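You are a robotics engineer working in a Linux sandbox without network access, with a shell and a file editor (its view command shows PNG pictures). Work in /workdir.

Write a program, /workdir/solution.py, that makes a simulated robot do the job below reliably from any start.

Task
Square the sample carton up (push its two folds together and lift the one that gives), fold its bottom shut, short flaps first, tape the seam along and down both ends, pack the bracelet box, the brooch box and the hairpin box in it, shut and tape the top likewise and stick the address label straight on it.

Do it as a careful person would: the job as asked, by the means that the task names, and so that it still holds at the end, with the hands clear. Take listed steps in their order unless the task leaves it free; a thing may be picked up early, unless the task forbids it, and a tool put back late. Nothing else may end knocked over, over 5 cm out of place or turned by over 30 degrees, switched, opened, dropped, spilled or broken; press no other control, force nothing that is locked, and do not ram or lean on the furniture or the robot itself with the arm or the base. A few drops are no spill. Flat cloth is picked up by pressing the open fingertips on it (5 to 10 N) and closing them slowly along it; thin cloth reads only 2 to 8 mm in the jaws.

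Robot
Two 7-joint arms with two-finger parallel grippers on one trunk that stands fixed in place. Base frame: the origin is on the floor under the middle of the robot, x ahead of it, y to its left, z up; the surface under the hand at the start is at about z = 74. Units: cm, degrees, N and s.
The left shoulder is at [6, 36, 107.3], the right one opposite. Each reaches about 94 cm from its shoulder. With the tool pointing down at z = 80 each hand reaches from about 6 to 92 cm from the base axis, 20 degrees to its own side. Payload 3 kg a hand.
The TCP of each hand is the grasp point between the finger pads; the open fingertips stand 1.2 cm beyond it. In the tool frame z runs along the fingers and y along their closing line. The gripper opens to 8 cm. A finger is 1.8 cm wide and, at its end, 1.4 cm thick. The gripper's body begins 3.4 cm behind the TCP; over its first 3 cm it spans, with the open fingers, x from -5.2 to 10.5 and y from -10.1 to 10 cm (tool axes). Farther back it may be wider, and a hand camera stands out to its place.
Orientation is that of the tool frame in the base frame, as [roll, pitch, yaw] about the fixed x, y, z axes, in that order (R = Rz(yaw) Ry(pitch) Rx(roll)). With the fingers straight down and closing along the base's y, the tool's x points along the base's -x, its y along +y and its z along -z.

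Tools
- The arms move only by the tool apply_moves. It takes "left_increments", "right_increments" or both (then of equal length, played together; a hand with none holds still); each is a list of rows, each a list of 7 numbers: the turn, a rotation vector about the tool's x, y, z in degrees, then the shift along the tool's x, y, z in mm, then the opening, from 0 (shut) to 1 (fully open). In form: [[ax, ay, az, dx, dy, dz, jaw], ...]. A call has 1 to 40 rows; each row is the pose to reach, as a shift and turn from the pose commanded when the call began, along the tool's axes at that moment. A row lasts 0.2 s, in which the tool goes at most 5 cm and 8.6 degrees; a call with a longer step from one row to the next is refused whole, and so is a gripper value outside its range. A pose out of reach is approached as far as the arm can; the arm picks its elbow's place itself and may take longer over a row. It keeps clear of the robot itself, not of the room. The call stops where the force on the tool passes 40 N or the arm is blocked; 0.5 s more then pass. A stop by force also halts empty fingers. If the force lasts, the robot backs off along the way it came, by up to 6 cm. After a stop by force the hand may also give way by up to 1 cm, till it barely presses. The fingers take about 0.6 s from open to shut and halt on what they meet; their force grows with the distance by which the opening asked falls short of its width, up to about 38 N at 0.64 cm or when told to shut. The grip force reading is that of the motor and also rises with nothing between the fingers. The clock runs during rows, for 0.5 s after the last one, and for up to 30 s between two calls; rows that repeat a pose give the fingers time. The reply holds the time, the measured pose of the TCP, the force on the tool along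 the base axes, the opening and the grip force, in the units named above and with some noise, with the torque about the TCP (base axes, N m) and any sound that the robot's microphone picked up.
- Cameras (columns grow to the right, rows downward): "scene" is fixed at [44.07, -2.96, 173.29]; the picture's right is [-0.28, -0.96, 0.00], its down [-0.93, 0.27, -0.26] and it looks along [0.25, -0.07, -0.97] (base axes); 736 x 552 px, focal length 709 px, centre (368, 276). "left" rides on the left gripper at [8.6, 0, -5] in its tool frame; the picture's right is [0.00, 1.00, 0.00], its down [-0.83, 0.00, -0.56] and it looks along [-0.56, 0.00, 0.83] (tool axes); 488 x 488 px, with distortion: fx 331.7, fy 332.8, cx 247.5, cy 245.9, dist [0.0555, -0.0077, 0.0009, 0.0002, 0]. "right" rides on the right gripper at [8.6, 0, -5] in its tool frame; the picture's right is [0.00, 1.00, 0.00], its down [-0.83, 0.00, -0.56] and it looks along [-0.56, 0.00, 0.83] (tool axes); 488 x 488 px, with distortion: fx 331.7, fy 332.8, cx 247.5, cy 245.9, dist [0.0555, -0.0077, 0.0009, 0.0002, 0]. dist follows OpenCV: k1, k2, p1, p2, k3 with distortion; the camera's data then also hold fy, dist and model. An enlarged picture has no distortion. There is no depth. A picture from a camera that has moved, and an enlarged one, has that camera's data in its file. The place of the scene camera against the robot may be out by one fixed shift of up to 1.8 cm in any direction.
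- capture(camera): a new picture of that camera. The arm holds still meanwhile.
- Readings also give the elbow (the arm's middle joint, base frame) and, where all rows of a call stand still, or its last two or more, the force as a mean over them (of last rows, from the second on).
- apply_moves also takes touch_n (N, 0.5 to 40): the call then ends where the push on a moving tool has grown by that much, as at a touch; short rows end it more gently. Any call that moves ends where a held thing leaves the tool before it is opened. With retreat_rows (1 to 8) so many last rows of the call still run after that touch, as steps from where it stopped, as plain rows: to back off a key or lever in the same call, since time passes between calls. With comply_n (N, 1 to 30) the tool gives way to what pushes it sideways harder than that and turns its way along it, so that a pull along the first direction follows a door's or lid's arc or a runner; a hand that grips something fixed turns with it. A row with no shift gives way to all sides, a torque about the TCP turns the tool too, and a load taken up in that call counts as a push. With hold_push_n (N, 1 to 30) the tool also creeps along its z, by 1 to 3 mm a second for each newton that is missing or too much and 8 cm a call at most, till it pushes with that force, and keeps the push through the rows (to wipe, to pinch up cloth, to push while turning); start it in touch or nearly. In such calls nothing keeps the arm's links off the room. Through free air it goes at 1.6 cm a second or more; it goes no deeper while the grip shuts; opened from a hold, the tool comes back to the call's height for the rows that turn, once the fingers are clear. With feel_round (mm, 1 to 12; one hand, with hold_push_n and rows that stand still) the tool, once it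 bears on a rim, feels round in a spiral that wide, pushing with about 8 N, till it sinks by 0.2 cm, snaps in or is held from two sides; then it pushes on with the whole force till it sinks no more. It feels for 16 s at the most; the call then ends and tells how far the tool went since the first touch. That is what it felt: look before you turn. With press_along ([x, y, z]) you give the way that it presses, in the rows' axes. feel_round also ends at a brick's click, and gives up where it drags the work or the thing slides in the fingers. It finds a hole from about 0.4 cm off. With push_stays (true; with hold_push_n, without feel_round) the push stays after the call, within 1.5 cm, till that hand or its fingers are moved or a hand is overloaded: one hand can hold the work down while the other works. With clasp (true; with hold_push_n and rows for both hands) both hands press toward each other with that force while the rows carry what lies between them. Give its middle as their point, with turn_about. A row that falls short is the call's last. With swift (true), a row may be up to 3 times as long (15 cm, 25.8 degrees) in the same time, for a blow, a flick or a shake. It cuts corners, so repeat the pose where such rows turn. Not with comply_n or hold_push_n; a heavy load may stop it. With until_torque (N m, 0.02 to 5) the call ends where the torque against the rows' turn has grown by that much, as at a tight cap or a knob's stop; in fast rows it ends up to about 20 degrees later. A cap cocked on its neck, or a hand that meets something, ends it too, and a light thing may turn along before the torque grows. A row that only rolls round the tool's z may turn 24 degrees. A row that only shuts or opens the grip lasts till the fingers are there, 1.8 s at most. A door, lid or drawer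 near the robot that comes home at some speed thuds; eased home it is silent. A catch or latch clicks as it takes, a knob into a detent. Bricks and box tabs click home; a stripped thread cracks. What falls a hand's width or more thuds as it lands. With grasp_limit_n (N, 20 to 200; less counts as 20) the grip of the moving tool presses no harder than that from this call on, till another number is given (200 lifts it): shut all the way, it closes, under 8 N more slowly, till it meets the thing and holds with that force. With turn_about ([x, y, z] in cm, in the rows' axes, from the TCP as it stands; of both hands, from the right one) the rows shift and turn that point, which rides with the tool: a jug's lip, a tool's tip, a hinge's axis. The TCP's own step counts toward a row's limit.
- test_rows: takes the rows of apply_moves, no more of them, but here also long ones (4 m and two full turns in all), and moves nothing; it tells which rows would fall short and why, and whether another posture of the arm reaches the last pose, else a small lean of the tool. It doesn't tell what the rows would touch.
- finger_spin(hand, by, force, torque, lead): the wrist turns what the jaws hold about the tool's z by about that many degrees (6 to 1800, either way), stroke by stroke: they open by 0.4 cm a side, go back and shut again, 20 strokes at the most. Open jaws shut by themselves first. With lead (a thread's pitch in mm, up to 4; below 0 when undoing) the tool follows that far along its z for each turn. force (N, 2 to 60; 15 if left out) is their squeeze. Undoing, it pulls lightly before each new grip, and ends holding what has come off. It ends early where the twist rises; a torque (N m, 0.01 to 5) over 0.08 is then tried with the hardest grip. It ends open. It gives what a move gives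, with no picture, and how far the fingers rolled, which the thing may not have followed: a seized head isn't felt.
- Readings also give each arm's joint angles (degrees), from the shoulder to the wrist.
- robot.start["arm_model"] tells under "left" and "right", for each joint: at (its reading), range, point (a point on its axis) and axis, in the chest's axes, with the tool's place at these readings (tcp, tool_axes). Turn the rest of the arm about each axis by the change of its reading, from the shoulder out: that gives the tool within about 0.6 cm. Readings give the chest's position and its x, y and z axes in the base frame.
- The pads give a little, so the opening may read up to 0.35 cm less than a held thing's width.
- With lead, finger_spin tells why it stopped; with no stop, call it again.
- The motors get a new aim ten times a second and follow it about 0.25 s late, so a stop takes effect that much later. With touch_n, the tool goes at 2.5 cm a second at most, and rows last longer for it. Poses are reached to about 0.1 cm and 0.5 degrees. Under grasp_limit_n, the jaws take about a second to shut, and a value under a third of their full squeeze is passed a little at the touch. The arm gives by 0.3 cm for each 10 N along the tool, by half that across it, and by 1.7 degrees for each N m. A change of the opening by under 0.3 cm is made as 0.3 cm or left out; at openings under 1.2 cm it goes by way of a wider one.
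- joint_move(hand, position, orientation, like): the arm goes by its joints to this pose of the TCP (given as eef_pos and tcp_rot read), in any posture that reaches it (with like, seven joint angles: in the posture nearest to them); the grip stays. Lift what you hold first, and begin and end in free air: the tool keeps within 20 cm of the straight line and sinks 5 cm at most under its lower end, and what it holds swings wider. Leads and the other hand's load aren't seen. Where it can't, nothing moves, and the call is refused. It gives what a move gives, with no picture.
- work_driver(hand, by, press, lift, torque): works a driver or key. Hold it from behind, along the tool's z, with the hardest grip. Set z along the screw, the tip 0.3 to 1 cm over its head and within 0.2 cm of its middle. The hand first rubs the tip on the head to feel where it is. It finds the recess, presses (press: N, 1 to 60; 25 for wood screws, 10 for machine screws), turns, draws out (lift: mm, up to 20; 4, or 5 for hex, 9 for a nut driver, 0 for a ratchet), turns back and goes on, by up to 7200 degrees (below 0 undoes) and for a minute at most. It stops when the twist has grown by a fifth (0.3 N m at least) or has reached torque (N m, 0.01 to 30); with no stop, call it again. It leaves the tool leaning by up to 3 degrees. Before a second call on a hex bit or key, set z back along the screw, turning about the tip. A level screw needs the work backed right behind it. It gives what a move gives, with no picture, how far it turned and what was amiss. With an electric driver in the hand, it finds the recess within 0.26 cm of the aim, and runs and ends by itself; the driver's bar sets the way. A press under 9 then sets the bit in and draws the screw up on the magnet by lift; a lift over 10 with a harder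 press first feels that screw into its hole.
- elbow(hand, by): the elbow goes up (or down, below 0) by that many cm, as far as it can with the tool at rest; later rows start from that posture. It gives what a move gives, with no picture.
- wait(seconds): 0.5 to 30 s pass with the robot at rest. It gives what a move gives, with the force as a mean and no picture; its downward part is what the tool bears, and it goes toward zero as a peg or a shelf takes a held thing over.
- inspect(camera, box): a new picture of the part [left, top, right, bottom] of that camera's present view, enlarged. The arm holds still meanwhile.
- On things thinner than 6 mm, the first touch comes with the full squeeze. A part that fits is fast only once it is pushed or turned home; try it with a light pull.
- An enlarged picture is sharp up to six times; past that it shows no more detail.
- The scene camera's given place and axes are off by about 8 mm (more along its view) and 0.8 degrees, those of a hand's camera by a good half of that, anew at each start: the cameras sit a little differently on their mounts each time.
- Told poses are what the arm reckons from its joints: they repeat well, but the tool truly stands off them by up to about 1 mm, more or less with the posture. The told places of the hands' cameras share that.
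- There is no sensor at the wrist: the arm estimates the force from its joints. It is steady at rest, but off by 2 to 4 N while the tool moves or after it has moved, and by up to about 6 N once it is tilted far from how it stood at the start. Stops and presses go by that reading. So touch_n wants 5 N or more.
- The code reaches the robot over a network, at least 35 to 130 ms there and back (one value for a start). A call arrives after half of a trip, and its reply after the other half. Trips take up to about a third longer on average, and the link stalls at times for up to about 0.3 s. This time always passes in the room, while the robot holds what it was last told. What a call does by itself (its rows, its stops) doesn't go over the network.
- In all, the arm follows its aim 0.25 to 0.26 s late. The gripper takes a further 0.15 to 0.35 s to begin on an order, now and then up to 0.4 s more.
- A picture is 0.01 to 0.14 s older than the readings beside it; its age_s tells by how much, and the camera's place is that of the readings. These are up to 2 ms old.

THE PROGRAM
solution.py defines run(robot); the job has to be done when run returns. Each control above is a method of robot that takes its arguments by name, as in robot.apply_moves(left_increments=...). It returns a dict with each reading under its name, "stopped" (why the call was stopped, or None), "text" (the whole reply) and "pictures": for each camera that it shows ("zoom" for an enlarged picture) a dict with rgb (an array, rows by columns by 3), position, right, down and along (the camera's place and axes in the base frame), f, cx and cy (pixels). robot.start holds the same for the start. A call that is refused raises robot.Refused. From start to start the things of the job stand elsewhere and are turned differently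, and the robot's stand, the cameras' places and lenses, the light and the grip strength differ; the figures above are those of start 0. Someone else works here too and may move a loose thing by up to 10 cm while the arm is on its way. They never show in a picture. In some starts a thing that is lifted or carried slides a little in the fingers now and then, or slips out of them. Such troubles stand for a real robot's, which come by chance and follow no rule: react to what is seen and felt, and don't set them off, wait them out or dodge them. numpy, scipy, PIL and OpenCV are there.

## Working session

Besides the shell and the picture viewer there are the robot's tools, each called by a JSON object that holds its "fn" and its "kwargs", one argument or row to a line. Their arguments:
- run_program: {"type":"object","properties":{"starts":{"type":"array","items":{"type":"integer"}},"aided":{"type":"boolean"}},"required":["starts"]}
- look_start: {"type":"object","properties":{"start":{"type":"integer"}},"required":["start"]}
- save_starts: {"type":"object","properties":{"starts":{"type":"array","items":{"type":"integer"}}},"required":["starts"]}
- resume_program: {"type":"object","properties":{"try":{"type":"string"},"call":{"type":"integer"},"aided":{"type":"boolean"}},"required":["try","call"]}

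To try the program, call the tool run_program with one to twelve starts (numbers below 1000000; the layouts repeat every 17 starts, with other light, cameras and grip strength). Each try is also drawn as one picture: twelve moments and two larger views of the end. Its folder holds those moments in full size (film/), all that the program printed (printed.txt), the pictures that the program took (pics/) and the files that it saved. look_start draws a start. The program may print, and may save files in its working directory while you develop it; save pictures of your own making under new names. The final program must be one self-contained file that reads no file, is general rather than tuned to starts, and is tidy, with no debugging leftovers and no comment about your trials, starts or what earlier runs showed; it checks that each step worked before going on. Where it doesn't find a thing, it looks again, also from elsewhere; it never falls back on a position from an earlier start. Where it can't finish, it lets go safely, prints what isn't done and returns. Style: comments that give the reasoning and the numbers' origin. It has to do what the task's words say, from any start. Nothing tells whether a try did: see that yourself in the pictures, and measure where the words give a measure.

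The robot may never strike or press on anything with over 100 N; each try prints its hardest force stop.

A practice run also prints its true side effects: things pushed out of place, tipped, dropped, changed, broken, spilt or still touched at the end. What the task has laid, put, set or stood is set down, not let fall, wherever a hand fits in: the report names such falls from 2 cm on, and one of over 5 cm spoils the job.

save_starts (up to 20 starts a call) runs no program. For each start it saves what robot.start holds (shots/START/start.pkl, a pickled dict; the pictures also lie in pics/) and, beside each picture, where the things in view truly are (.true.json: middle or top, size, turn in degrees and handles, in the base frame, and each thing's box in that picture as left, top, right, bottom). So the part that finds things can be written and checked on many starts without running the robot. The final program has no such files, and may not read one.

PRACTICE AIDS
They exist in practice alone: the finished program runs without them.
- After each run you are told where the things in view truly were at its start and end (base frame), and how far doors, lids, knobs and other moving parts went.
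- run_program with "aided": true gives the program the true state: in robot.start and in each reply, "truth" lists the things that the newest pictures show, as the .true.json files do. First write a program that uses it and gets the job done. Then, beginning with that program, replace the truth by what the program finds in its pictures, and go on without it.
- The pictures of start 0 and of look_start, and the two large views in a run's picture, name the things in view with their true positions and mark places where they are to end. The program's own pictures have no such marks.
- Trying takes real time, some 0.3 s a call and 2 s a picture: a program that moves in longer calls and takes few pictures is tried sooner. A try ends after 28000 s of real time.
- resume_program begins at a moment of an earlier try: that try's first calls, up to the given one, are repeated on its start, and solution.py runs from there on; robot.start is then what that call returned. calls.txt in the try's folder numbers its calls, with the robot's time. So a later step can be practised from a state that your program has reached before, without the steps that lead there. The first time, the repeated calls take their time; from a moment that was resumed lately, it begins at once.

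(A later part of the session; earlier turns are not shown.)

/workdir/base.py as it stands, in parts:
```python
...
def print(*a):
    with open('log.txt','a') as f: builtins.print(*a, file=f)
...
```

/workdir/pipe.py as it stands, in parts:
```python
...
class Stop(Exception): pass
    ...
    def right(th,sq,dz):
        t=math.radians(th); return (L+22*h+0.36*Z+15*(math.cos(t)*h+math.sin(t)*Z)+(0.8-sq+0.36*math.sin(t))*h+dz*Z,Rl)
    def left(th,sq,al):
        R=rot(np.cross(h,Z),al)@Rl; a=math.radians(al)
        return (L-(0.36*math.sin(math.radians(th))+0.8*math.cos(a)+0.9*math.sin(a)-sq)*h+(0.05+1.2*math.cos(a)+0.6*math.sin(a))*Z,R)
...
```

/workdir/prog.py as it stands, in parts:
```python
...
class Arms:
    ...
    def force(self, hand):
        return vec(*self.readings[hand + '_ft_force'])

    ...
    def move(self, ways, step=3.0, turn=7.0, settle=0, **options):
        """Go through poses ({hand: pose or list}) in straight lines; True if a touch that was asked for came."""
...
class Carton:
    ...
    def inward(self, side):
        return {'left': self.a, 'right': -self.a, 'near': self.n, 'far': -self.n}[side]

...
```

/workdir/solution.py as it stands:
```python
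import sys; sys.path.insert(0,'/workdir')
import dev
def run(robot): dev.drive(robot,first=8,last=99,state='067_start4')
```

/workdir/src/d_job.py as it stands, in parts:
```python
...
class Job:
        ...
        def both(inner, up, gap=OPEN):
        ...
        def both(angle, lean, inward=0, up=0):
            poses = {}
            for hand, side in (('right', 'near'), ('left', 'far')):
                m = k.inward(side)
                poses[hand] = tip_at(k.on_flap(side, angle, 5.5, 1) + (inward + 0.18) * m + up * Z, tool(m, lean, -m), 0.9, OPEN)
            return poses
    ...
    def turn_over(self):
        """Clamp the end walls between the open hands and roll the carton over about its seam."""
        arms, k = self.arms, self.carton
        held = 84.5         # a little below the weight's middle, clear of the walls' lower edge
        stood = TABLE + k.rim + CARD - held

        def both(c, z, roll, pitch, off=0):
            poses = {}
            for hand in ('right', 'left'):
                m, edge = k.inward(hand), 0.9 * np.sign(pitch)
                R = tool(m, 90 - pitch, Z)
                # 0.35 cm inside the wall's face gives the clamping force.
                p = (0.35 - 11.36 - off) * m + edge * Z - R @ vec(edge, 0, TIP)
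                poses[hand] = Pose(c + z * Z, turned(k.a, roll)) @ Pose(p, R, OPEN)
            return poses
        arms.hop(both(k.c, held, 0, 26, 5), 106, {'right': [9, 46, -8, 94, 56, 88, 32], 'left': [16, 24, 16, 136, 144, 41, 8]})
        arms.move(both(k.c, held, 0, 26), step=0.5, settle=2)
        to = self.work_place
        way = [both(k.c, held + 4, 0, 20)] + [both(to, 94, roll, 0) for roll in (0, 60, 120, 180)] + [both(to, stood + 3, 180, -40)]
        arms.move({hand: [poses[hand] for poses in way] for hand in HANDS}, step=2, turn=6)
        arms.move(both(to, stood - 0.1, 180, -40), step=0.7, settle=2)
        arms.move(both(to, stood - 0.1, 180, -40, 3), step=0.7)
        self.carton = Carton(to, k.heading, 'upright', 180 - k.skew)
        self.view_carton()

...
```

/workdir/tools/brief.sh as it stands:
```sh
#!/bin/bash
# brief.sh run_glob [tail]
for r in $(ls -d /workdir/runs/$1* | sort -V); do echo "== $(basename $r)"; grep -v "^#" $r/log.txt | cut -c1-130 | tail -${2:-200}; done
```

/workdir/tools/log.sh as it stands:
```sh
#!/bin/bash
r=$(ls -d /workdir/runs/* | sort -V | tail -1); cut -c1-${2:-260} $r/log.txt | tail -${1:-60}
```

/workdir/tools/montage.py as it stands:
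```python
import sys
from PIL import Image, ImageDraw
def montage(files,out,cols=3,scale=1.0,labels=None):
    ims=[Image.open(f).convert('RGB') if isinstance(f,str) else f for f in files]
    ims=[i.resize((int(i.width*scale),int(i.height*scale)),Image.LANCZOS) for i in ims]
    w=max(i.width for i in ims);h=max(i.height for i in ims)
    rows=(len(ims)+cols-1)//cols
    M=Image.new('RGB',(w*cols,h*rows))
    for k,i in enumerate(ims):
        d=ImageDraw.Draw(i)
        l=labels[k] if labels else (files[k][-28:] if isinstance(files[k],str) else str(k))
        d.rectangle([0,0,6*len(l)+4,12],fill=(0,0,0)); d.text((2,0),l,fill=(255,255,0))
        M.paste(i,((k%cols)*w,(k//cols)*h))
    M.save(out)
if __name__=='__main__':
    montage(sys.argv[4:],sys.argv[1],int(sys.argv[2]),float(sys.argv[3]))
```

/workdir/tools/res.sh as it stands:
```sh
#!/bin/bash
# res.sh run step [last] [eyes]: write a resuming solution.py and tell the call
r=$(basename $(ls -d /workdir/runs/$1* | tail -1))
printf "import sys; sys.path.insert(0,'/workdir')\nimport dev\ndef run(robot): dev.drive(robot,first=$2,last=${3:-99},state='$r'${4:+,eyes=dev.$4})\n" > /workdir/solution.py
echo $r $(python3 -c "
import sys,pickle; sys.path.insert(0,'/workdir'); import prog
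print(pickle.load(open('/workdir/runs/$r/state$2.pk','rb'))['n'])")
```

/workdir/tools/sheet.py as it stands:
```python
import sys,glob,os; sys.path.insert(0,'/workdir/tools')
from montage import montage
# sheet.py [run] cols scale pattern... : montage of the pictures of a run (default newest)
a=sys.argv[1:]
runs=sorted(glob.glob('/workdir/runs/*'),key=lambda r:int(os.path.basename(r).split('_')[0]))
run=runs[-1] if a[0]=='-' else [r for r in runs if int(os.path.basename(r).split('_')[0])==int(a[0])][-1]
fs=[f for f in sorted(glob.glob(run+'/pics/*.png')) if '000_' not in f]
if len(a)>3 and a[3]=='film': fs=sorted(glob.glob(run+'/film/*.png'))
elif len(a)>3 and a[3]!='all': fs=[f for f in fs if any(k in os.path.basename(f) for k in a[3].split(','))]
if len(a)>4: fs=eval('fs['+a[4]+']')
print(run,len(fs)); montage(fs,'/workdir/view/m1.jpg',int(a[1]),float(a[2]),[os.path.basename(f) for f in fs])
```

{"fn": "resume_program", "kwargs": {
  "try": "067_start4",
  "call": 145,
  "aided": true
}}

```text
start 4: the program ran to its end; ended at 440 s after 53 calls; force stops 1, the hardest at 40 N; side effects: sample carton right is still touched; sample carton left is still touched; picture: runs/069_start4/film.png
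truly, at the start (base frame, cm): sample carton middle [66.5, -14.0, 74.2], turned -93.0 degrees; bracelet box middle [68.0, 6.8, 75.6], turned 150.0 degrees; sample carton inside top [62.3, -13.8, 81.8], turned -93.0 degrees; brooch box middle [51.8, 11.8, 75.8], turned -61.0 degrees; hairpin box middle [51.0, 26.4, 75.5], turned 151.0 degrees; address label middle [78.5, 17.6, 81.5], turned -98.0 degrees; sample carton back bottom flap middle [57.1, -28.5, 75.1], turned to 0.0 degrees (shut 90.0, open 0.0); sample carton front bottom flap middle [57.9, -13.5, 74.2], turned to 0.0 degrees (shut 90.0, open 0.0); sample carton left bottom flap middle [58.5, -10.1, 74.8], turned to 0.0 degrees (shut 90.0, open 0.0); sample carton back wall middle [65.7, -29.0, 75.1], turned to 178.0 degrees (shut 90.0, open 0.0); sample carton left wall middle [66.7, -10.5, 74.8], turned to 2.0 degrees (shut 90.0, open 0.0); sample carton back top flap middle [74.3, -29.5, 75.1], turned to 0.0 degrees (shut 90.0, open 0.0); label feeder middle [81.0, 17.2, 77.7], turned -98.0 degrees; sample carton front top flap middle [75.2, -14.5, 74.2], turned to 0.0 degrees (shut 90.0, open 0.0); sample carton left top flap middle [75.0, -11.0, 74.8], turned to 0.0 degrees (shut 90.0, open 0.0); blue tape gun middle [68.7, -51.2, 76.9], turned 13.0 degrees
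truly, at the end (base frame, cm): sample carton middle [61.5, -6.9, 79.0], turned -60.0 degrees; bracelet box middle [62.0, 20.0, 75.6], turned 90.0 degrees; sample carton inside top [54.9, -10.7, 74.8], turned -60.0 degrees; brooch box middle [62.0, 32.0, 75.8], turned 0.0 degrees; hairpin box middle [51.0, 26.4, 75.5], turned 151.0 degrees; address label middle [78.5, 17.6, 81.5], turned -98.0 degrees; sample carton left top flap middle [49.5, -1.3, 87.2], turned to 1.5 degrees (shut 90.0, open 0.0); sample carton right wall middle [60.5, -20.7, 79.0], turned to 87.5 degrees (shut 90.0, open 0.0); sample carton right top flap middle [60.5, -20.6, 87.2], turned to 1.4 degrees (shut 90.0, open 0.0); sample carton left wall middle [49.5, -1.2, 79.0], turned to 87.5 degrees (shut 90.0, open 0.0); sample carton right bottom flap middle [58.5, -17.4, 75.0], turned to 96.5 degrees (shut 90.0, open 0.0); sample carton left bottom flap middle [51.5, -4.5, 74.7], turned to 91.5 degrees (shut 90.0, open 0.0); sample carton front top flap middle [61.5, -6.9, 87.6], turned to 0.9 degrees (shut 90.0, open 0.0); sample carton back top flap middle [48.5, -15.0, 87.6], turned to 0.6 degrees (shut 90.0, open 0.0); sample carton back wall middle [48.5, -15.0, 79.0], turned to 92.5 degrees (shut 90.0, open 0.0); sample carton back bottom flap middle [51.8, -13.1, 74.2], turned to 90.5 degrees (shut 90.0, open 0.0)
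truly, parts that move: sample carton back bottom flap turns from 90 (shut) to 0 (open) degrees: 0 at the start, -6.7 to 90.5 on the way, 90.5 at the end; sample carton front bottom flap turns from 90 (shut) to 0 (open) degrees: 0 at the start, -0.5 to 90.5 on the way, 90.4 at the end; sample carton left bottom flap turns from 90 (shut) to 0 (open) degrees: 0 at the start, 0 to 144.5 on the way, 91.5 at the end; sample carton back wall turns from 90 (shut) to 0 (open) degrees: 178 at the start, 72.6 to 178 on the way, 92.5 at the end; sample carton left wall turns from 90 (shut) to 0 (open) degrees: 2 at the start, 2 to 107.4 on the way, 87.5 at the end; sample carton back top flap turns from 90 (shut) to 0 (open) degrees: 0 at the start, -1.1 to 1 on the way, 0.6 at the end; sample carton front top flap turns from 90 (shut) to 0 (open) degrees: 0 at the start, 0 to 3.1 on the way, 0.9 at the end; sample carton left top flap turns from 90 (shut) to 0 (open) degrees: 0 at the start, -1 to 4.5 on the way, 1.5 at the end
```

```bash
cd /workdir; tools/log.sh 70 170
```

```text
STEP 8 tape the bottom call 145
#146 j R[63.4 -54.2 104.0] F[0 2 0] w8.0 q[-104 50 90 125 -57 40 -178] 
#147 a R[63.4 -54.2 95.1] F[-1 1 -0] w4.8 
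   gun [60.0 -54.9 76.6] 13.000000000000002
#149 a R[63.4 -54.1 88.1] F[-0 1 1] w4.8 
   gun [60.0 -54.9 76.6] 13.000000000000002
#151 a R[63.4 -54.1 78.0] F[-0 1 -0] w4.8 
#152 a R[63.3 -54.2 76.9] F[-2 -0 4] w4.8 
#153 a R[63.4 -54.1 76.9] F[-3 1 4] w2.2 
#154 a R[63.4 -54.2 88.8] F[0 2 -4] w2.2 
#155 a R[63.5 -54.1 108.8] F[-0 1 -5] w2.2 
   heldgun centre off [-0.2 -0.0 -0.8]
#157 j R[67.2 -30.6 119.3] F[-1 1 -5] w2.2 q[-87 66 99 126 -86 18 23] 
#158 a R[64.6 -26.3 106.3] F[1 3 -4] w2.2 
   heldgun centre off [-0.2 0.1 -0.8]
#160 a R[63.2 -24.0 106.3] F[2 -3 -4] w2.2 
#161 a R[63.1 -24.0 110.8] F[2 -1 -5] w2.2 
#162 a R[61.9 -22.2 112.6] F[2 0 2] w2.2  heard: rip
#163 a R[57.7 -15.3 112.6] F[2 -2 3] w2.2  heard: rip, rip
#164 a L[58.3 10.1 103.5] F[-2 1 0] w3.4 
#165 j L[61.8 -4.3 98.9] F[2 1 1] w3.4 q[-2 50 46 72 -1 83 -111] 
#166 a L[59.2 -5.9 93.9] F[1 1 0] w4.8 
#167 a L[59.3 -5.9 92.8] F[-3 7 20] w4.8 
#168 a R[43.2 7.9 107.7] F[-0 2 2] w2.2  heard: rip, rip, rip, rip
#169 a R[40.1 12.8 97.4] F[-4 6 -3] w2.3  heard: rip, rip, rip
#170 a R[40.1 12.8 97.4] F[-4 6 -3] w2.3 
#171 a R[43.6 7.2 104.1] F[-2 4 -5] w2.3  heard: snap
#172 a R[42.3 9.2 104.5] F[0 1 -4] w2.2 
#173 a R[41.6 10.4 113.2] F[-1 1 -5] w2.2 
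#174 a L[61.8 -4.4 99.9] F[2 2 1] w4.8 
#175 a R[56.7 -13.6 123.3] F[-0 2 -5] w2.2 
#176 a L[65.6 12.2 109.9] F[0 0 1] w4.8 
   heldgun centre off [-0.1 -0.0 -0.7]
#178 j R[63.2 -54.2 100.5] F[1 1 -5] w2.2 q[-100 54 88 123 -62 46 -174] 
   heldgun centre off [-0.1 -0.0 -0.8]
#180 a R[63.2 -54.2 78.6] F[-1 1 -5] w2.2 
#181 a R[63.3 -54.3 77.5] F[0 2 -5] w2.2 in row 5 (right hand): the force on the tool changed by as much as was asked; the commanded pose now l
#182 a R[63.2 -54.2 77.4] F[1 2 -2] w4.8 
#183 a R[63.4 -54.2 95.5] F[-1 2 0] w4.8 
   gun [59.9 -55.2 76.6] 13.000000000000002
#185 a R[63.5 -54.2 107.2] F[-1 2 -2] w4.8 
#186 j L[48.1 0.1 107.2] F[0 -0 -1] w4.8 q[35 1 6 117 -0 62 -18] 
#187 j R[61.9 -21.9 107.2] F[0 1 -1] w4.8 q[10 5 4 112 -0 63 -108] 
#188 a L[48.1 0.1 107.2] F[-1 -0 -0] w8.0 R[61.9 -21.9 107.1] F[0 1 -1] w8.0 
   carton bottom up c[55.2 -10.9] h-58.0 sk87 l95 r98 n90 f90 off [0.2 0.0] 0.0 z 86.4 tilt 90 
STEP 9 turn it over call 190
#191 j R[64.5 -25.8 106.0] F[3 -2 -3] w8.0 q[-8 32 2 84 47 107 48] 
#192 j L[45.9 3.9 106.0] F[-4 -0 3] w8.0 q[35 -14 4 146 128 22 42] 
#193 a L[46.0 3.9 85.1] F[-2 0 3] w8.0 R[64.5 -25.8 85.1] F[2 -1 -2] w8.0 
#194 a L[48.5 -0.1 85.0] F[-7 8 4] w8.0 R[62.0 -21.8 85.2] F[6 -8 -2] w8.0 
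#195 a L[48.5 -0.3 88.9] F[-3 1 4] w8.0 R[61.6 -21.3 88.9] F[3 -2 -2] w8.0 
#196 a L[48.3 0.1 85.1] F[-4 4 4] w8.0 R[61.7 -21.6 85.1] F[4 -4 0] w8.0 
#197 a L[48.3 -0.0 83.5] F[-2 1 6] w8.0 R[61.9 -21.7 82.9] F[2 -1 -2] w8.0 in row 6 (right hand): the force on the tool passed its limit at 40 N (the readings are from af
FAIL 9 turn it over Snag('stopped in row 6 (right hand): the force on the tool passed its limit at 40 N (the readings are from after the stop); the commanded pose is now 
```

```bash
cd /workdir; python3 - <<'E'
s=open('src/d_job.py').read()
s=s.replace("""        arms.move(both(to, stood - 0.1, 180, -40), step=0.7, settle=2)
        arms.move(both(to, stood - 0.1, 180, -40, 3), step=0.7)
""","""        arms.move(both(to, stood - 0.3, 180, -40), step=0.15, touch_n=6)
        arms.move({hand: arms.aim[hand] + (-3 * k.inward(hand)) for hand in HANDS}, step=0.7)
""")
s=s.replace("""                # 0.35 cm inside the wall's face gives the clamping force.
                p = (0.35 - 11.36""","""                # 0.5 cm inside the wall's face gives a clamping force of about 12 N.
                p = (0.5 - 11.36""")
open('src/d_job.py','w').write(s)
E
tools/res.sh 069 9
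```

```text
069_start4 190
```

{"fn": "resume_program", "kwargs": {
  "try": "069_start4",
  "call": 190,
  "aided": true
}}

```text
start 4: the program ran to its end; ended at 835 s after 212 calls; force stops 0; side effects: none; picture: runs/070_start4/film.png
truly, at the start (base frame, cm): sample carton middle [66.5, -14.0, 74.2], turned -93.0 degrees; bracelet box middle [68.0, 6.8, 75.6], turned 150.0 degrees; sample carton inside top [62.3, -13.8, 81.8], turned -93.0 degrees; brooch box middle [51.8, 11.8, 75.8], turned -61.0 degrees; hairpin box middle [51.0, 26.4, 75.5], turned 151.0 degrees; address label middle [78.5, 17.6, 81.5], turned -98.0 degrees; sample carton back bottom flap middle [57.1, -28.5, 75.1], turned to 0.0 degrees (shut 90.0, open 0.0); sample carton front bottom flap middle [57.9, -13.5, 74.2], turned to 0.0 degrees (shut 90.0, open 0.0); sample carton left bottom flap middle [58.5, -10.1, 74.8], turned to 0.0 degrees (shut 90.0, open 0.0); sample carton back wall middle [65.7, -29.0, 75.1], turned to 178.0 degrees (shut 90.0, open 0.0); sample carton left wall middle [66.7, -10.5, 74.8], turned to 2.0 degrees (shut 90.0, open 0.0); sample carton back top flap middle [74.3, -29.5, 75.1], turned to 0.0 degrees (shut 90.0, open 0.0); label feeder middle [81.0, 17.2, 77.7], turned -98.0 degrees; sample carton front top flap middle [75.2, -14.5, 74.2], turned to 0.0 degrees (shut 90.0, open 0.0); sample carton left top flap middle [75.0, -11.0, 74.8], turned to 0.0 degrees (shut 90.0, open 0.0); blue tape gun middle [68.7, -51.2, 76.9], turned 13.0 degrees
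truly, at the end (base frame, cm): sample carton middle [61.8, -6.0, 79.0], turned -60.0 degrees; address label middle [58.8, -8.5, 84.0], turned -150.0 degrees; sample carton right top flap middle [58.8, -16.6, 83.1], turned to 94.9 degrees (shut 90.0, open 0.0); blue tape gun middle [68.6, -51.3, 76.9], turned 13.0 degrees; sample carton back top flap middle [52.1, -12.3, 83.8], turned to 90.4 degrees (shut 90.0, open 0.0); sample carton right wall middle [60.9, -19.8, 79.0], turned to 87.4 degrees (shut 90.0, open 0.0); sample carton left wall middle [49.8, -0.4, 79.0], turned to 87.4 degrees (shut 90.0, open 0.0); sample carton left top flap middle [51.8, -3.6, 83.0], turned to 96.3 degrees (shut 90.0, open 0.0); sample carton back wall middle [48.8, -14.2, 79.0], turned to 92.6 degrees (shut 90.0, open 0.0)
truly, parts that move: sample carton back bottom flap turns from 90 (shut) to 0 (open) degrees: 0 at the start, 0 to 90.5 on the way, 90 at the end; sample carton front bottom flap turns from 90 (shut) to 0 (open) degrees: 0 at the start, 0 to 90.5 on the way, 90 at the end; sample carton left bottom flap turns from 90 (shut) to 0 (open) degrees: 0 at the start, 0 to 96 on the way, 89.9 at the end; sample carton back wall turns from 90 (shut) to 0 (open) degrees: 178 at the start, 92.6 to 178 on the way, 92.6 at the end; sample carton left wall turns from 90 (shut) to 0 (open) degrees: 2 at the start, 2 to 87.4 on the way, 87.4 at the end; sample carton back top flap turns from 90 (shut) to 0 (open) degrees: 0 at the start, -145.8 to 90.5 on the way, 90.4 at the end; sample carton front top flap turns from 90 (shut) to 0 (open) degrees: 0 at the start, -141.8 to 90.5 on the way, 90.5 at the end; sample carton left top flap turns from 90 (shut) to 0 (open) degrees: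 0 at the start, -1 to 157.3 on the way, 96.3 at the end
```

```bash
cd /workdir; tools/brief.sh 070; grep "^#19[4-9]" runs/070*/log.txt | cut -c1-150;  tools/log.sh 14 170
```

```text
== 070_start4
STEP 9 turn it over call 190
   carton upright c[55.2 -10.7] h-61.0 sk93 l2 r2 n1 f1 off [0.2 0.1] -3.0 z 79.0 tilt 90 
STEP 10 spread its top call 203
   carton upright c[55.1 -10.8] h-61.0 sk93 l2 r2 n-76 f-74 off [-0.1 -0.1] 0.0 z 79.0 tilt 90 
STEP 11 pack the boxes call 217
   carton upright c[55.1 -10.8] h-61.0 sk93 l2 r2 n-76 f-74 off [0.0 0.0] 0.0 z 79.0 tilt 90 
   box brooch [62.0 32.0 75.8] 90 off [0.0 0.0 0.0] tilt 0 
   carton upright c[55.1 -10.8] h-61.0 sk93 l2 r2 n-76 f-74 off [0.0 0.0] 0.0 z 79.0 tilt 90 
   held {'centre': [53.1, -12.2, 98.5], 'yaw': -137.0, 'tilt': 20}
   packed brooch 0.6 -2.4 76.8 16 8
   carton upright c[55.1 -10.8] h-61.0 sk93 l2 r2 n-76 f-74 off [0.0 0.0] 0.0 z 79.0 tilt 90 
   box hairpin [51.0 26.4 75.5] -119 off [0.0 0.0 0.0] tilt 0 
   carton upright c[55.1 -10.8] h-61.0 sk93 l2 r2 n-76 f-74 off [0.0 0.0] 0.0 z 79.0 tilt 90 
   held {'centre': [57.5, -9.3, 98.4], 'yaw': -142.0, 'tilt': 20}
   packed hairpin -0.5 2.8 76.6 10 3
   carton upright c[55.2 -10.8] h-61.0 sk93 l2 r2 n-76 f-74 off [0.1 0.0] 0.0 z 79.0 tilt 90 
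   box bracelet [62.0 20.0 75.6] 180 off [0.0 0.0 0.0] tilt 0 
   carton upright c[55.2 -10.8] h-61.0 sk93 l2 r2 n-76 f-74 off [0.0 0.0] 0.0 z 79.0 tilt 90 
   held {'centre': [55.1, -10.9, 100.1], 'yaw': 119.0, 'tilt': 0}
   packed bracelet -0.1 -0.1 79.9 -90 5
STEP 12 fold the short top flaps call 280
   carton upright c[55.1 -10.4] h-61.0 sk93 l97 r95 n-76 f-74 off [-0.1 0.4] 0.0 z 79.0 tilt 90 
STEP 13 fold the long top flaps call 295
   carton upright c[55.1 -10.4] h-60.0 sk93 l96 r95 n90 f90 off [0.1 -0.0] 1.0 z 79.0 tilt 90 
STEP 14 tape the top call 311
   gun [60.0 -55.0 76.6] 13.000000000000002
   gun [60.0 -55.0 76.6] 13.000000000000002
   heldgun centre off [-0.1 0.1 -0.7]
   heldgun centre off [-0.2 0.0 -0.6]
   heldgun centre off [-0.1 0.0 -0.6]
   heldgun centre off [-0.1 0.0 -0.7]
   gun [59.9 -55.0 76.6] 13.000000000000002
   carton upright c[55.3 -10.5] h-60.0 sk93 l96 r95 n90 f90 off [0.2 -0.1] 0.0 z 79.0 tilt 90 
STEP 15 stick the label on call 356
   carton upright c[55.3 -10.5] h-60.0 sk93 l96 r95 n90 f90 off [0.0 0.0] 0.0 z 79.0 tilt 90 
   carton upright c[55.3 -10.1] h-60.0 sk93 l96 r95 n90 f90 off [0.0 0.4] 0.0 z 79.0 tilt 90 
   stuck 0.3 3.8 [83.9, 84.0] 0 0
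STEP 16 clear the hands call 397
DONE
#194 a L[48.4 -0.1 85.0] F[-8 10 4] w8.0 R[62.0 -21.9 85.2] F[7 -9 -2] w8.0 
#195 a L[48.5 -0.3 88.9] F[-3 2 4] w8.0 R[61.5 -21.2 88.9] F[2 -2 -2] w8.0 
#196 a L[48.4 -0.0 85.1] F[-5 7 5] w8.0 R[61.7 -21.5 85.2] F[4 -6 -0] w8.0 
#197 a L[48.3 0.1 83.6] F[-1 3 3] w8.0 R[61.8 -21.6 83.7] F[4 -1 -3] w8.0 in row 11 (left hand): the force on the tool changed by as much as was asked
#198 a L[46.6 2.6 83.6] F[-2 0 4] w8.0 R[63.4 -24.1 83.7] F[1 -2 -1] w8.0 
#199 a L[46.6 2.5 107.3] F[-2 0 3] w8.0 R[63.3 -24.2 107.3] F[2 -1 -2] w8.0 
#387 a R[57.5 -6.6 85.2] F[-2 0 8] w3.1 
#388 a R[56.4 -4.7 86.6] F[-0 0 -2] w3.2 
#389 a R[56.4 -4.6 85.2] F[-2 -1 6] w3.1 
#390 a R[56.3 -4.6 104.0] F[0 0 -1] w3.2 
#391 j R[61.8 -21.7 104.0] F[0 -1 0] w3.2 q[14 6 0 115 0 58 -106] 
#392 j L[48.8 0.8 104.0] F[-1 0 1] w1.0 q[43 3 -4 119 0 58 -21] 
#393 a L[48.8 0.7 104.0] F[-0 0 1] w8.0 R[61.9 -21.8 104.0] F[1 0 -0] w8.0 
   carton upright c[55.3 -10.1] h-60.0 sk93 l96 r95 n90 f90 off [0.0 0.4] 0.0 z 79.0 tilt 90 
   stuck 0.3 3.8 [83.9, 84.0] 0 0
STEP 16 clear the hands call 397
#398 a L[48.9 0.8 108.0] F[-0 1 -0] w8.0 R[61.8 -21.8 108.0] F[1 1 -2] w8.0 
#399 j L[45.0 30.0 108.0] F[0 0 2] w8.0 q[9 -27 0 145 0 62 9] 
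#400 j R[45.0 -45.0 108.1] F[2 1 -1] w8.0 q[-14 -26 0 144 0 62 -13] 
DONE
```

View /workdir/runs/070_start4/film.png

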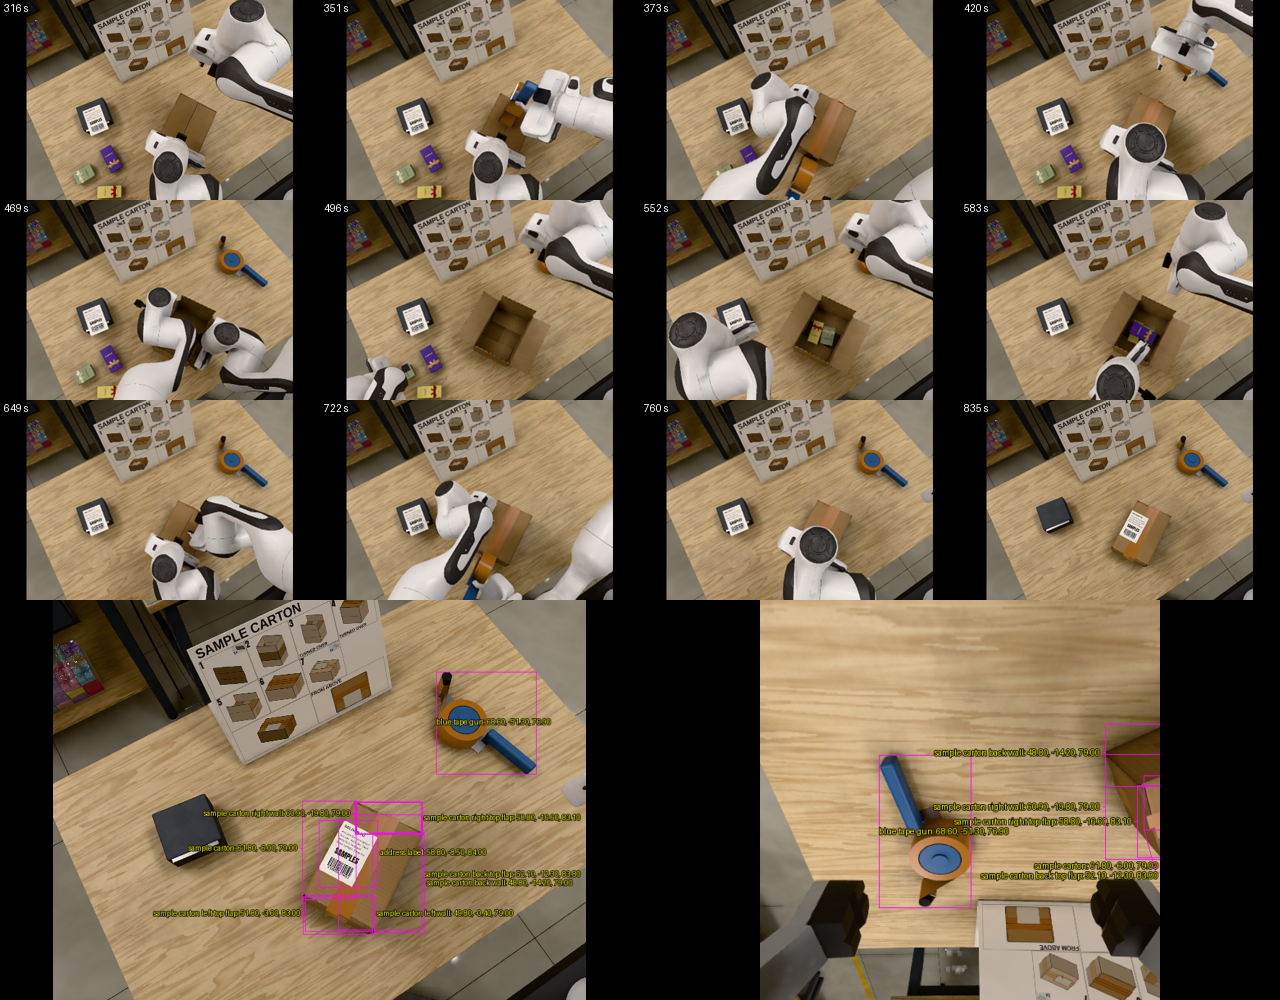

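```bash
cd /workdir; python3 tools/sheet.py 70 4 0.8 left,right -8:
```

```text
/workdir/runs/070_start4 8
```

View /workdir/view/m1.jpg

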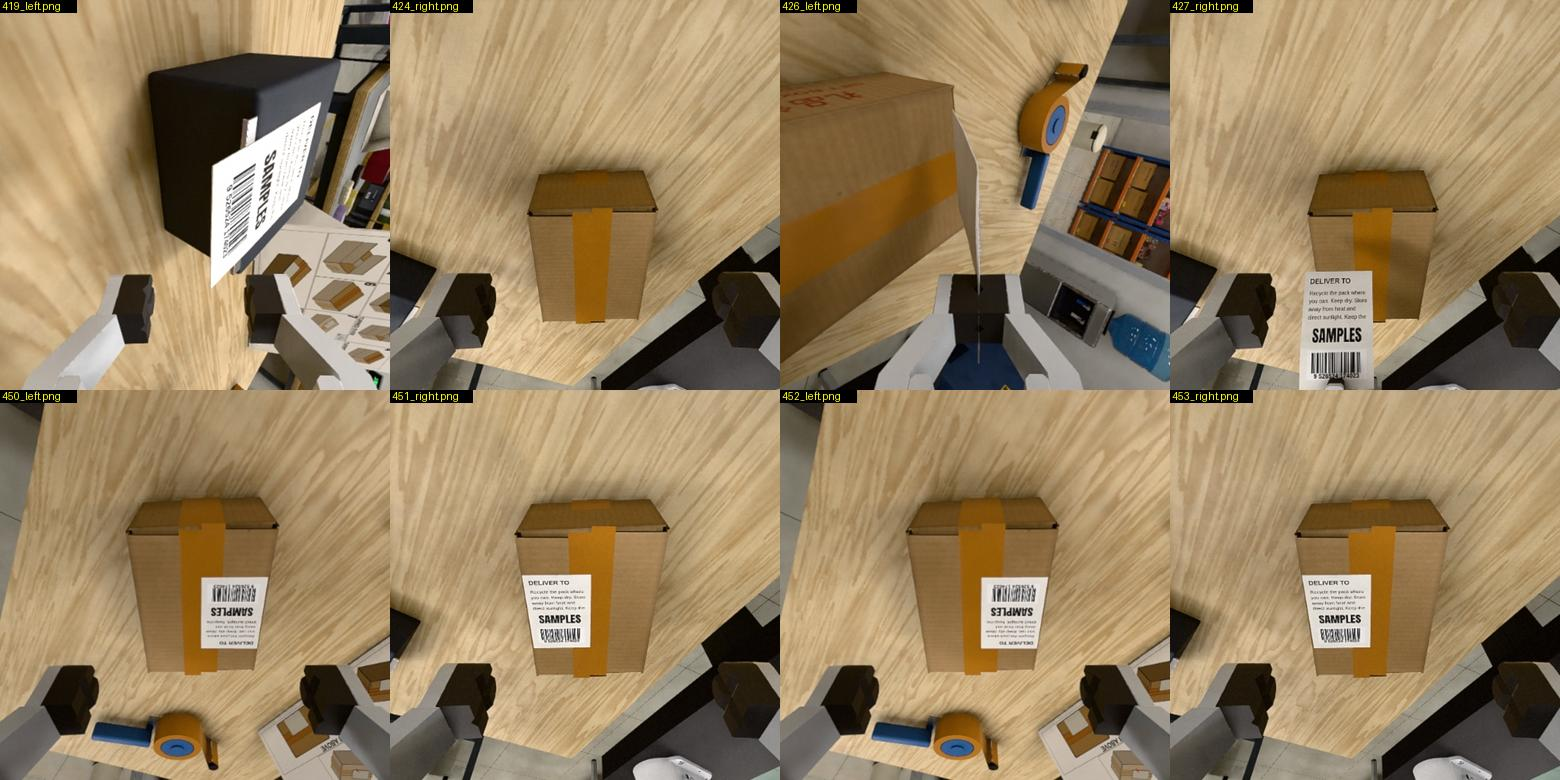

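```bash
cd /workdir; python3 - <<'E'
import cv2,numpy as np,glob
fs=['runs/070_start4/pics/451_right.png','runs/070_start4/pics/450_left.png']+sorted(glob.glob('runs/069_start4/pics/*right.png'))[-1:]+sorted(glob.glob('runs/069_start4/pics/*left.png'))[-1:]
print(fs)
ims=[cv2.resize(cv2.imread(f)[110:250,140:370],None,fx=3,fy=3,interpolation=cv2.INTER_CUBIC) for f in fs]
cv2.imwrite('view/m1.jpg',np.vstack([np.hstack(ims[:2]),np.hstack(ims[2:])]))
E
grep -A24 "STEP 14" runs/070*/log.txt | tail -11 | cut -c1-120; sed -n 242,262p pipe.py; grep -h "rip\|F\[" runs/043*/log.txt | head -12 | cut -c1-150
```

```text
['runs/070_start4/pics/451_right.png', 'runs/070_start4/pics/450_left.png', 'runs/069_start4/pics/229_right.png', 'runs/069_start4/pics/228_left.png']
   heldgun centre off [-0.2 0.0 -0.6]
#326 a R[62.8 -23.8 98.9] F[2 -2 -5] w2.2 
#327 a R[62.8 -23.7 103.4] F[2 -1 -6] w2.2 
#328 a R[61.7 -21.8 105.2] F[1 0 3] w2.2  heard: rip
#329 a R[57.7 -14.9 105.2] F[1 1 3] w2.2  heard: rip, rip
#330 a L[59.3 10.4 96.0] F[-2 -1 2] w3.4 
#331 j L[62.2 -4.1 91.5] F[-0 1 -1] w3.4 q[2 54 40 72 -1 79 -117] 
#332 a L[59.6 -5.6 86.5] F[1 2 1] w4.8 
#333 a L[59.6 -5.5 85.4] F[-8 6 23] w4.8 
#334 a R[44.0 8.8 100.2] F[2 1 2] w2.2  heard: rip, rip, rip, rip, rip
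#335 a R[41.0 13.8 89.9] F[-4 6 -1] w2.3  heard: rip, rip, rip, snap, rip
    t=-a; n=np.cross(Z,a)
    G=lambda s,z,L: gun_pose(c+s*t+(top+z)*Z,t,L,grip)
    ok(b.jmove('right',*G(-20,12,0),like=[-80,80,85,125,-115,16,33])); ok(b.go('right',*G(-17,1,0))); b.cap(); gt(b)
    ok(b.go('right',*G(-15,-5,0))); print(b.joints('right'))
    for s in (-13,-12.6,-12.3,-12.0): ok(b.go('right',*G(s,-5,0),step=0.4,hold=2))
    ok(b.go('right',*G(-12.0,-0.5,0),step=0.5))
    ok(b.move(right=[G(-12,0.4,0),G(-11.6,1.0,0),G(-11,1.25,0),G(-10,1.1,0)],step=0.4))
    ok(b.go('right',*G(-2,1.1,0),step=0.7)); print(b.joints('right'))
    H=lambda z: (c+2*t+6.3*n+(top+1.5+z)*Z,push(-n,35),0.6)
    ok(b.by('left',6*Z)); tr(b,None); ok(b.go('left',c+16*t+14*n+(top+12)*Z))
    p,R,_=H(6); ok(b.jmove('left',p+3*n,R,like=[-20,60,50,80,20,90,-110]))
    ok(b.go('left',*H(1))); b.go('left',*H(-1.0),step=0.4,hold=2); tr(b,None); print(b.joints('left'))
    for q in ((3,1,20),(9,1,50)): ok(b.go('right',*G(*q),step=1,turn=3,hold=2))
    for q in ((11.5,1.0,55),(12.3,0.6,62),(12.3,-0.2,66),(11.6,-0.9,66),(11.2,-2,66),(11.1,-3,66),(11,-5,66)): ok(b.go('right',*G(*q),step=0.4,turn=2,hold=2))
    b.cap(); gt(b); print(b.joints('right'))
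    for L,s in ((54,11.4),(46,11.5),(38,11.7)): ok(b.go('right',*G(s,-5,L),step=0.5,turn=2,hold=2))
    ok(b.go('right',*G(15,-5,35),step=0.5,hold=2)); ok(b.go('right',*G(18,3,30),step=1,hold=2))
    ok(b.by('left',8*Z+3*n)); ok(b.go('right',*G(0,12,0))); tr(b)

def flap_pose(c,m,top,th,r=5.2,jaw=1,out=0,up=0):
    le=float(np.interp(th,[-30,0,90],[20,25,38])); R=push(m,le)
#2 t188.6 L [51.2 -2.4 92.7] e0.5/0 F[-2 5 21] w4.7/0 
#3 t194.9 J R [67.8 -28.6 115.5] e0.0/0 F[-0 1 -4] w2.2/28 [-83.2  54.   89.9 123.4 -97.4   5.6  39.9] 
#5 t196.5 R [65.0 -23.9 106.4] e0.0/0 F[1 -0 -5] w2.2/28 
#6 t198.3 R [64.2 -22.6 106.5] e0.0/0 F[1 1 -5] w2.2/28 
#7 t199.4 R [64.1 -22.3 106.5] e0.1/1 F[3 -0 -4] w2.2/28 
#8 t200.6 R [63.9 -22.1 106.5] e0.1/1 F[3 -3 -5] w2.2/28 
#9 t201.7 R [63.8 -21.9 106.5] e0.2/2 F[3 -4 -4] w2.2/28 
#10 t203.3 R [63.7 -21.8 108.9] e0.1/2 F[2 -2 -6] w2.2/28  heard: rip
#11 t204.6 R [63.8 -21.8 110.9] e0.1/1 F[1 -3 -5] w2.2/28  heard: rip
#12 t207.2 R [62.7 -20.0 112.7] e0.2/0 F[1 0 2] w2.2/28  heard: rip
#13 t210.2 R [58.5 -13.2 112.7] e0.2/0 F[1 -0 3] w2.2/28  heard: rip, rip, rip
#14 t211.1 L [51.1 -2.5 97.8] e0.5/0 F[-0 1 1] w4.8/0 
```

View /workdir/view/m1.jpg

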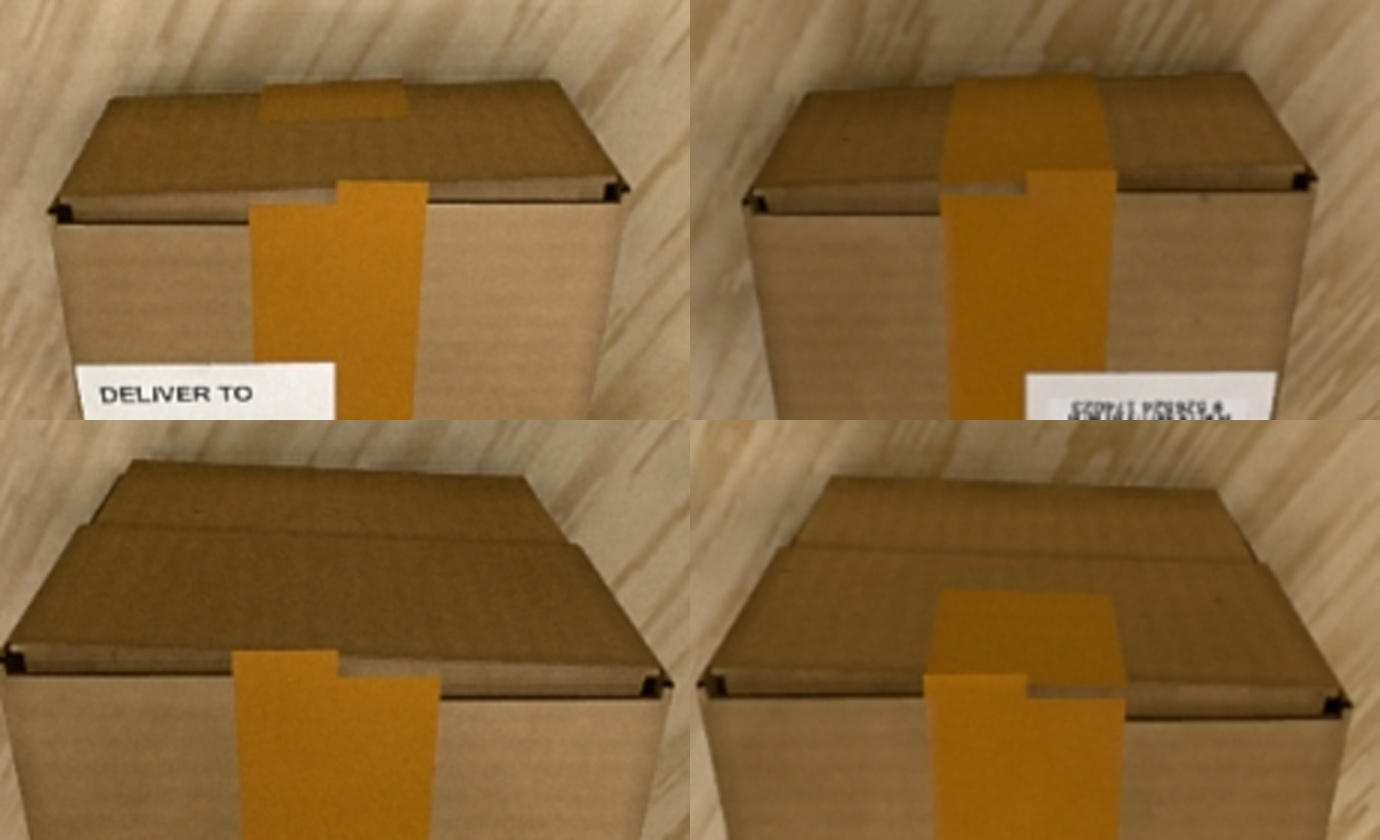

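```bash
cd /workdir; python3 - <<'E'
import cv2,numpy as np,glob
fs=sorted(glob.glob('runs/070_start4/pics/*right.png')); print([f[-13:-10] for f in fs])
E
grep -c . runs/070_start4/calls.txt; grep -n "snap\|rip" runs/070_start4/log.txt | cut -c1-140; python3 tools/sheet.py 70 4 0.8 right 0:16
```

```text
['231', '246', '263', '265', '278', '284', '286', '300', '306', '308', '322', '328', '345', '363', '366', '368', '374', '377', '397', '399', '404', '410', '424', '427', '451', '453']
400
140:#328 a R[61.7 -21.8 105.2] F[1 0 3] w2.2  heard: rip
141:#329 a R[57.7 -14.9 105.2] F[1 1 3] w2.2  heard: rip, rip
146:#334 a R[44.0 8.8 100.2] F[2 1 2] w2.2  heard: rip, rip, rip, rip, rip
147:#335 a R[41.0 13.8 89.9] F[-4 6 -1] w2.3  heard: rip, rip, rip, snap, rip
149:#337 a R[44.4 8.1 96.6] F[-0 2 -4] w2.3  heard: snap
/workdir/runs/070_start4 16
```

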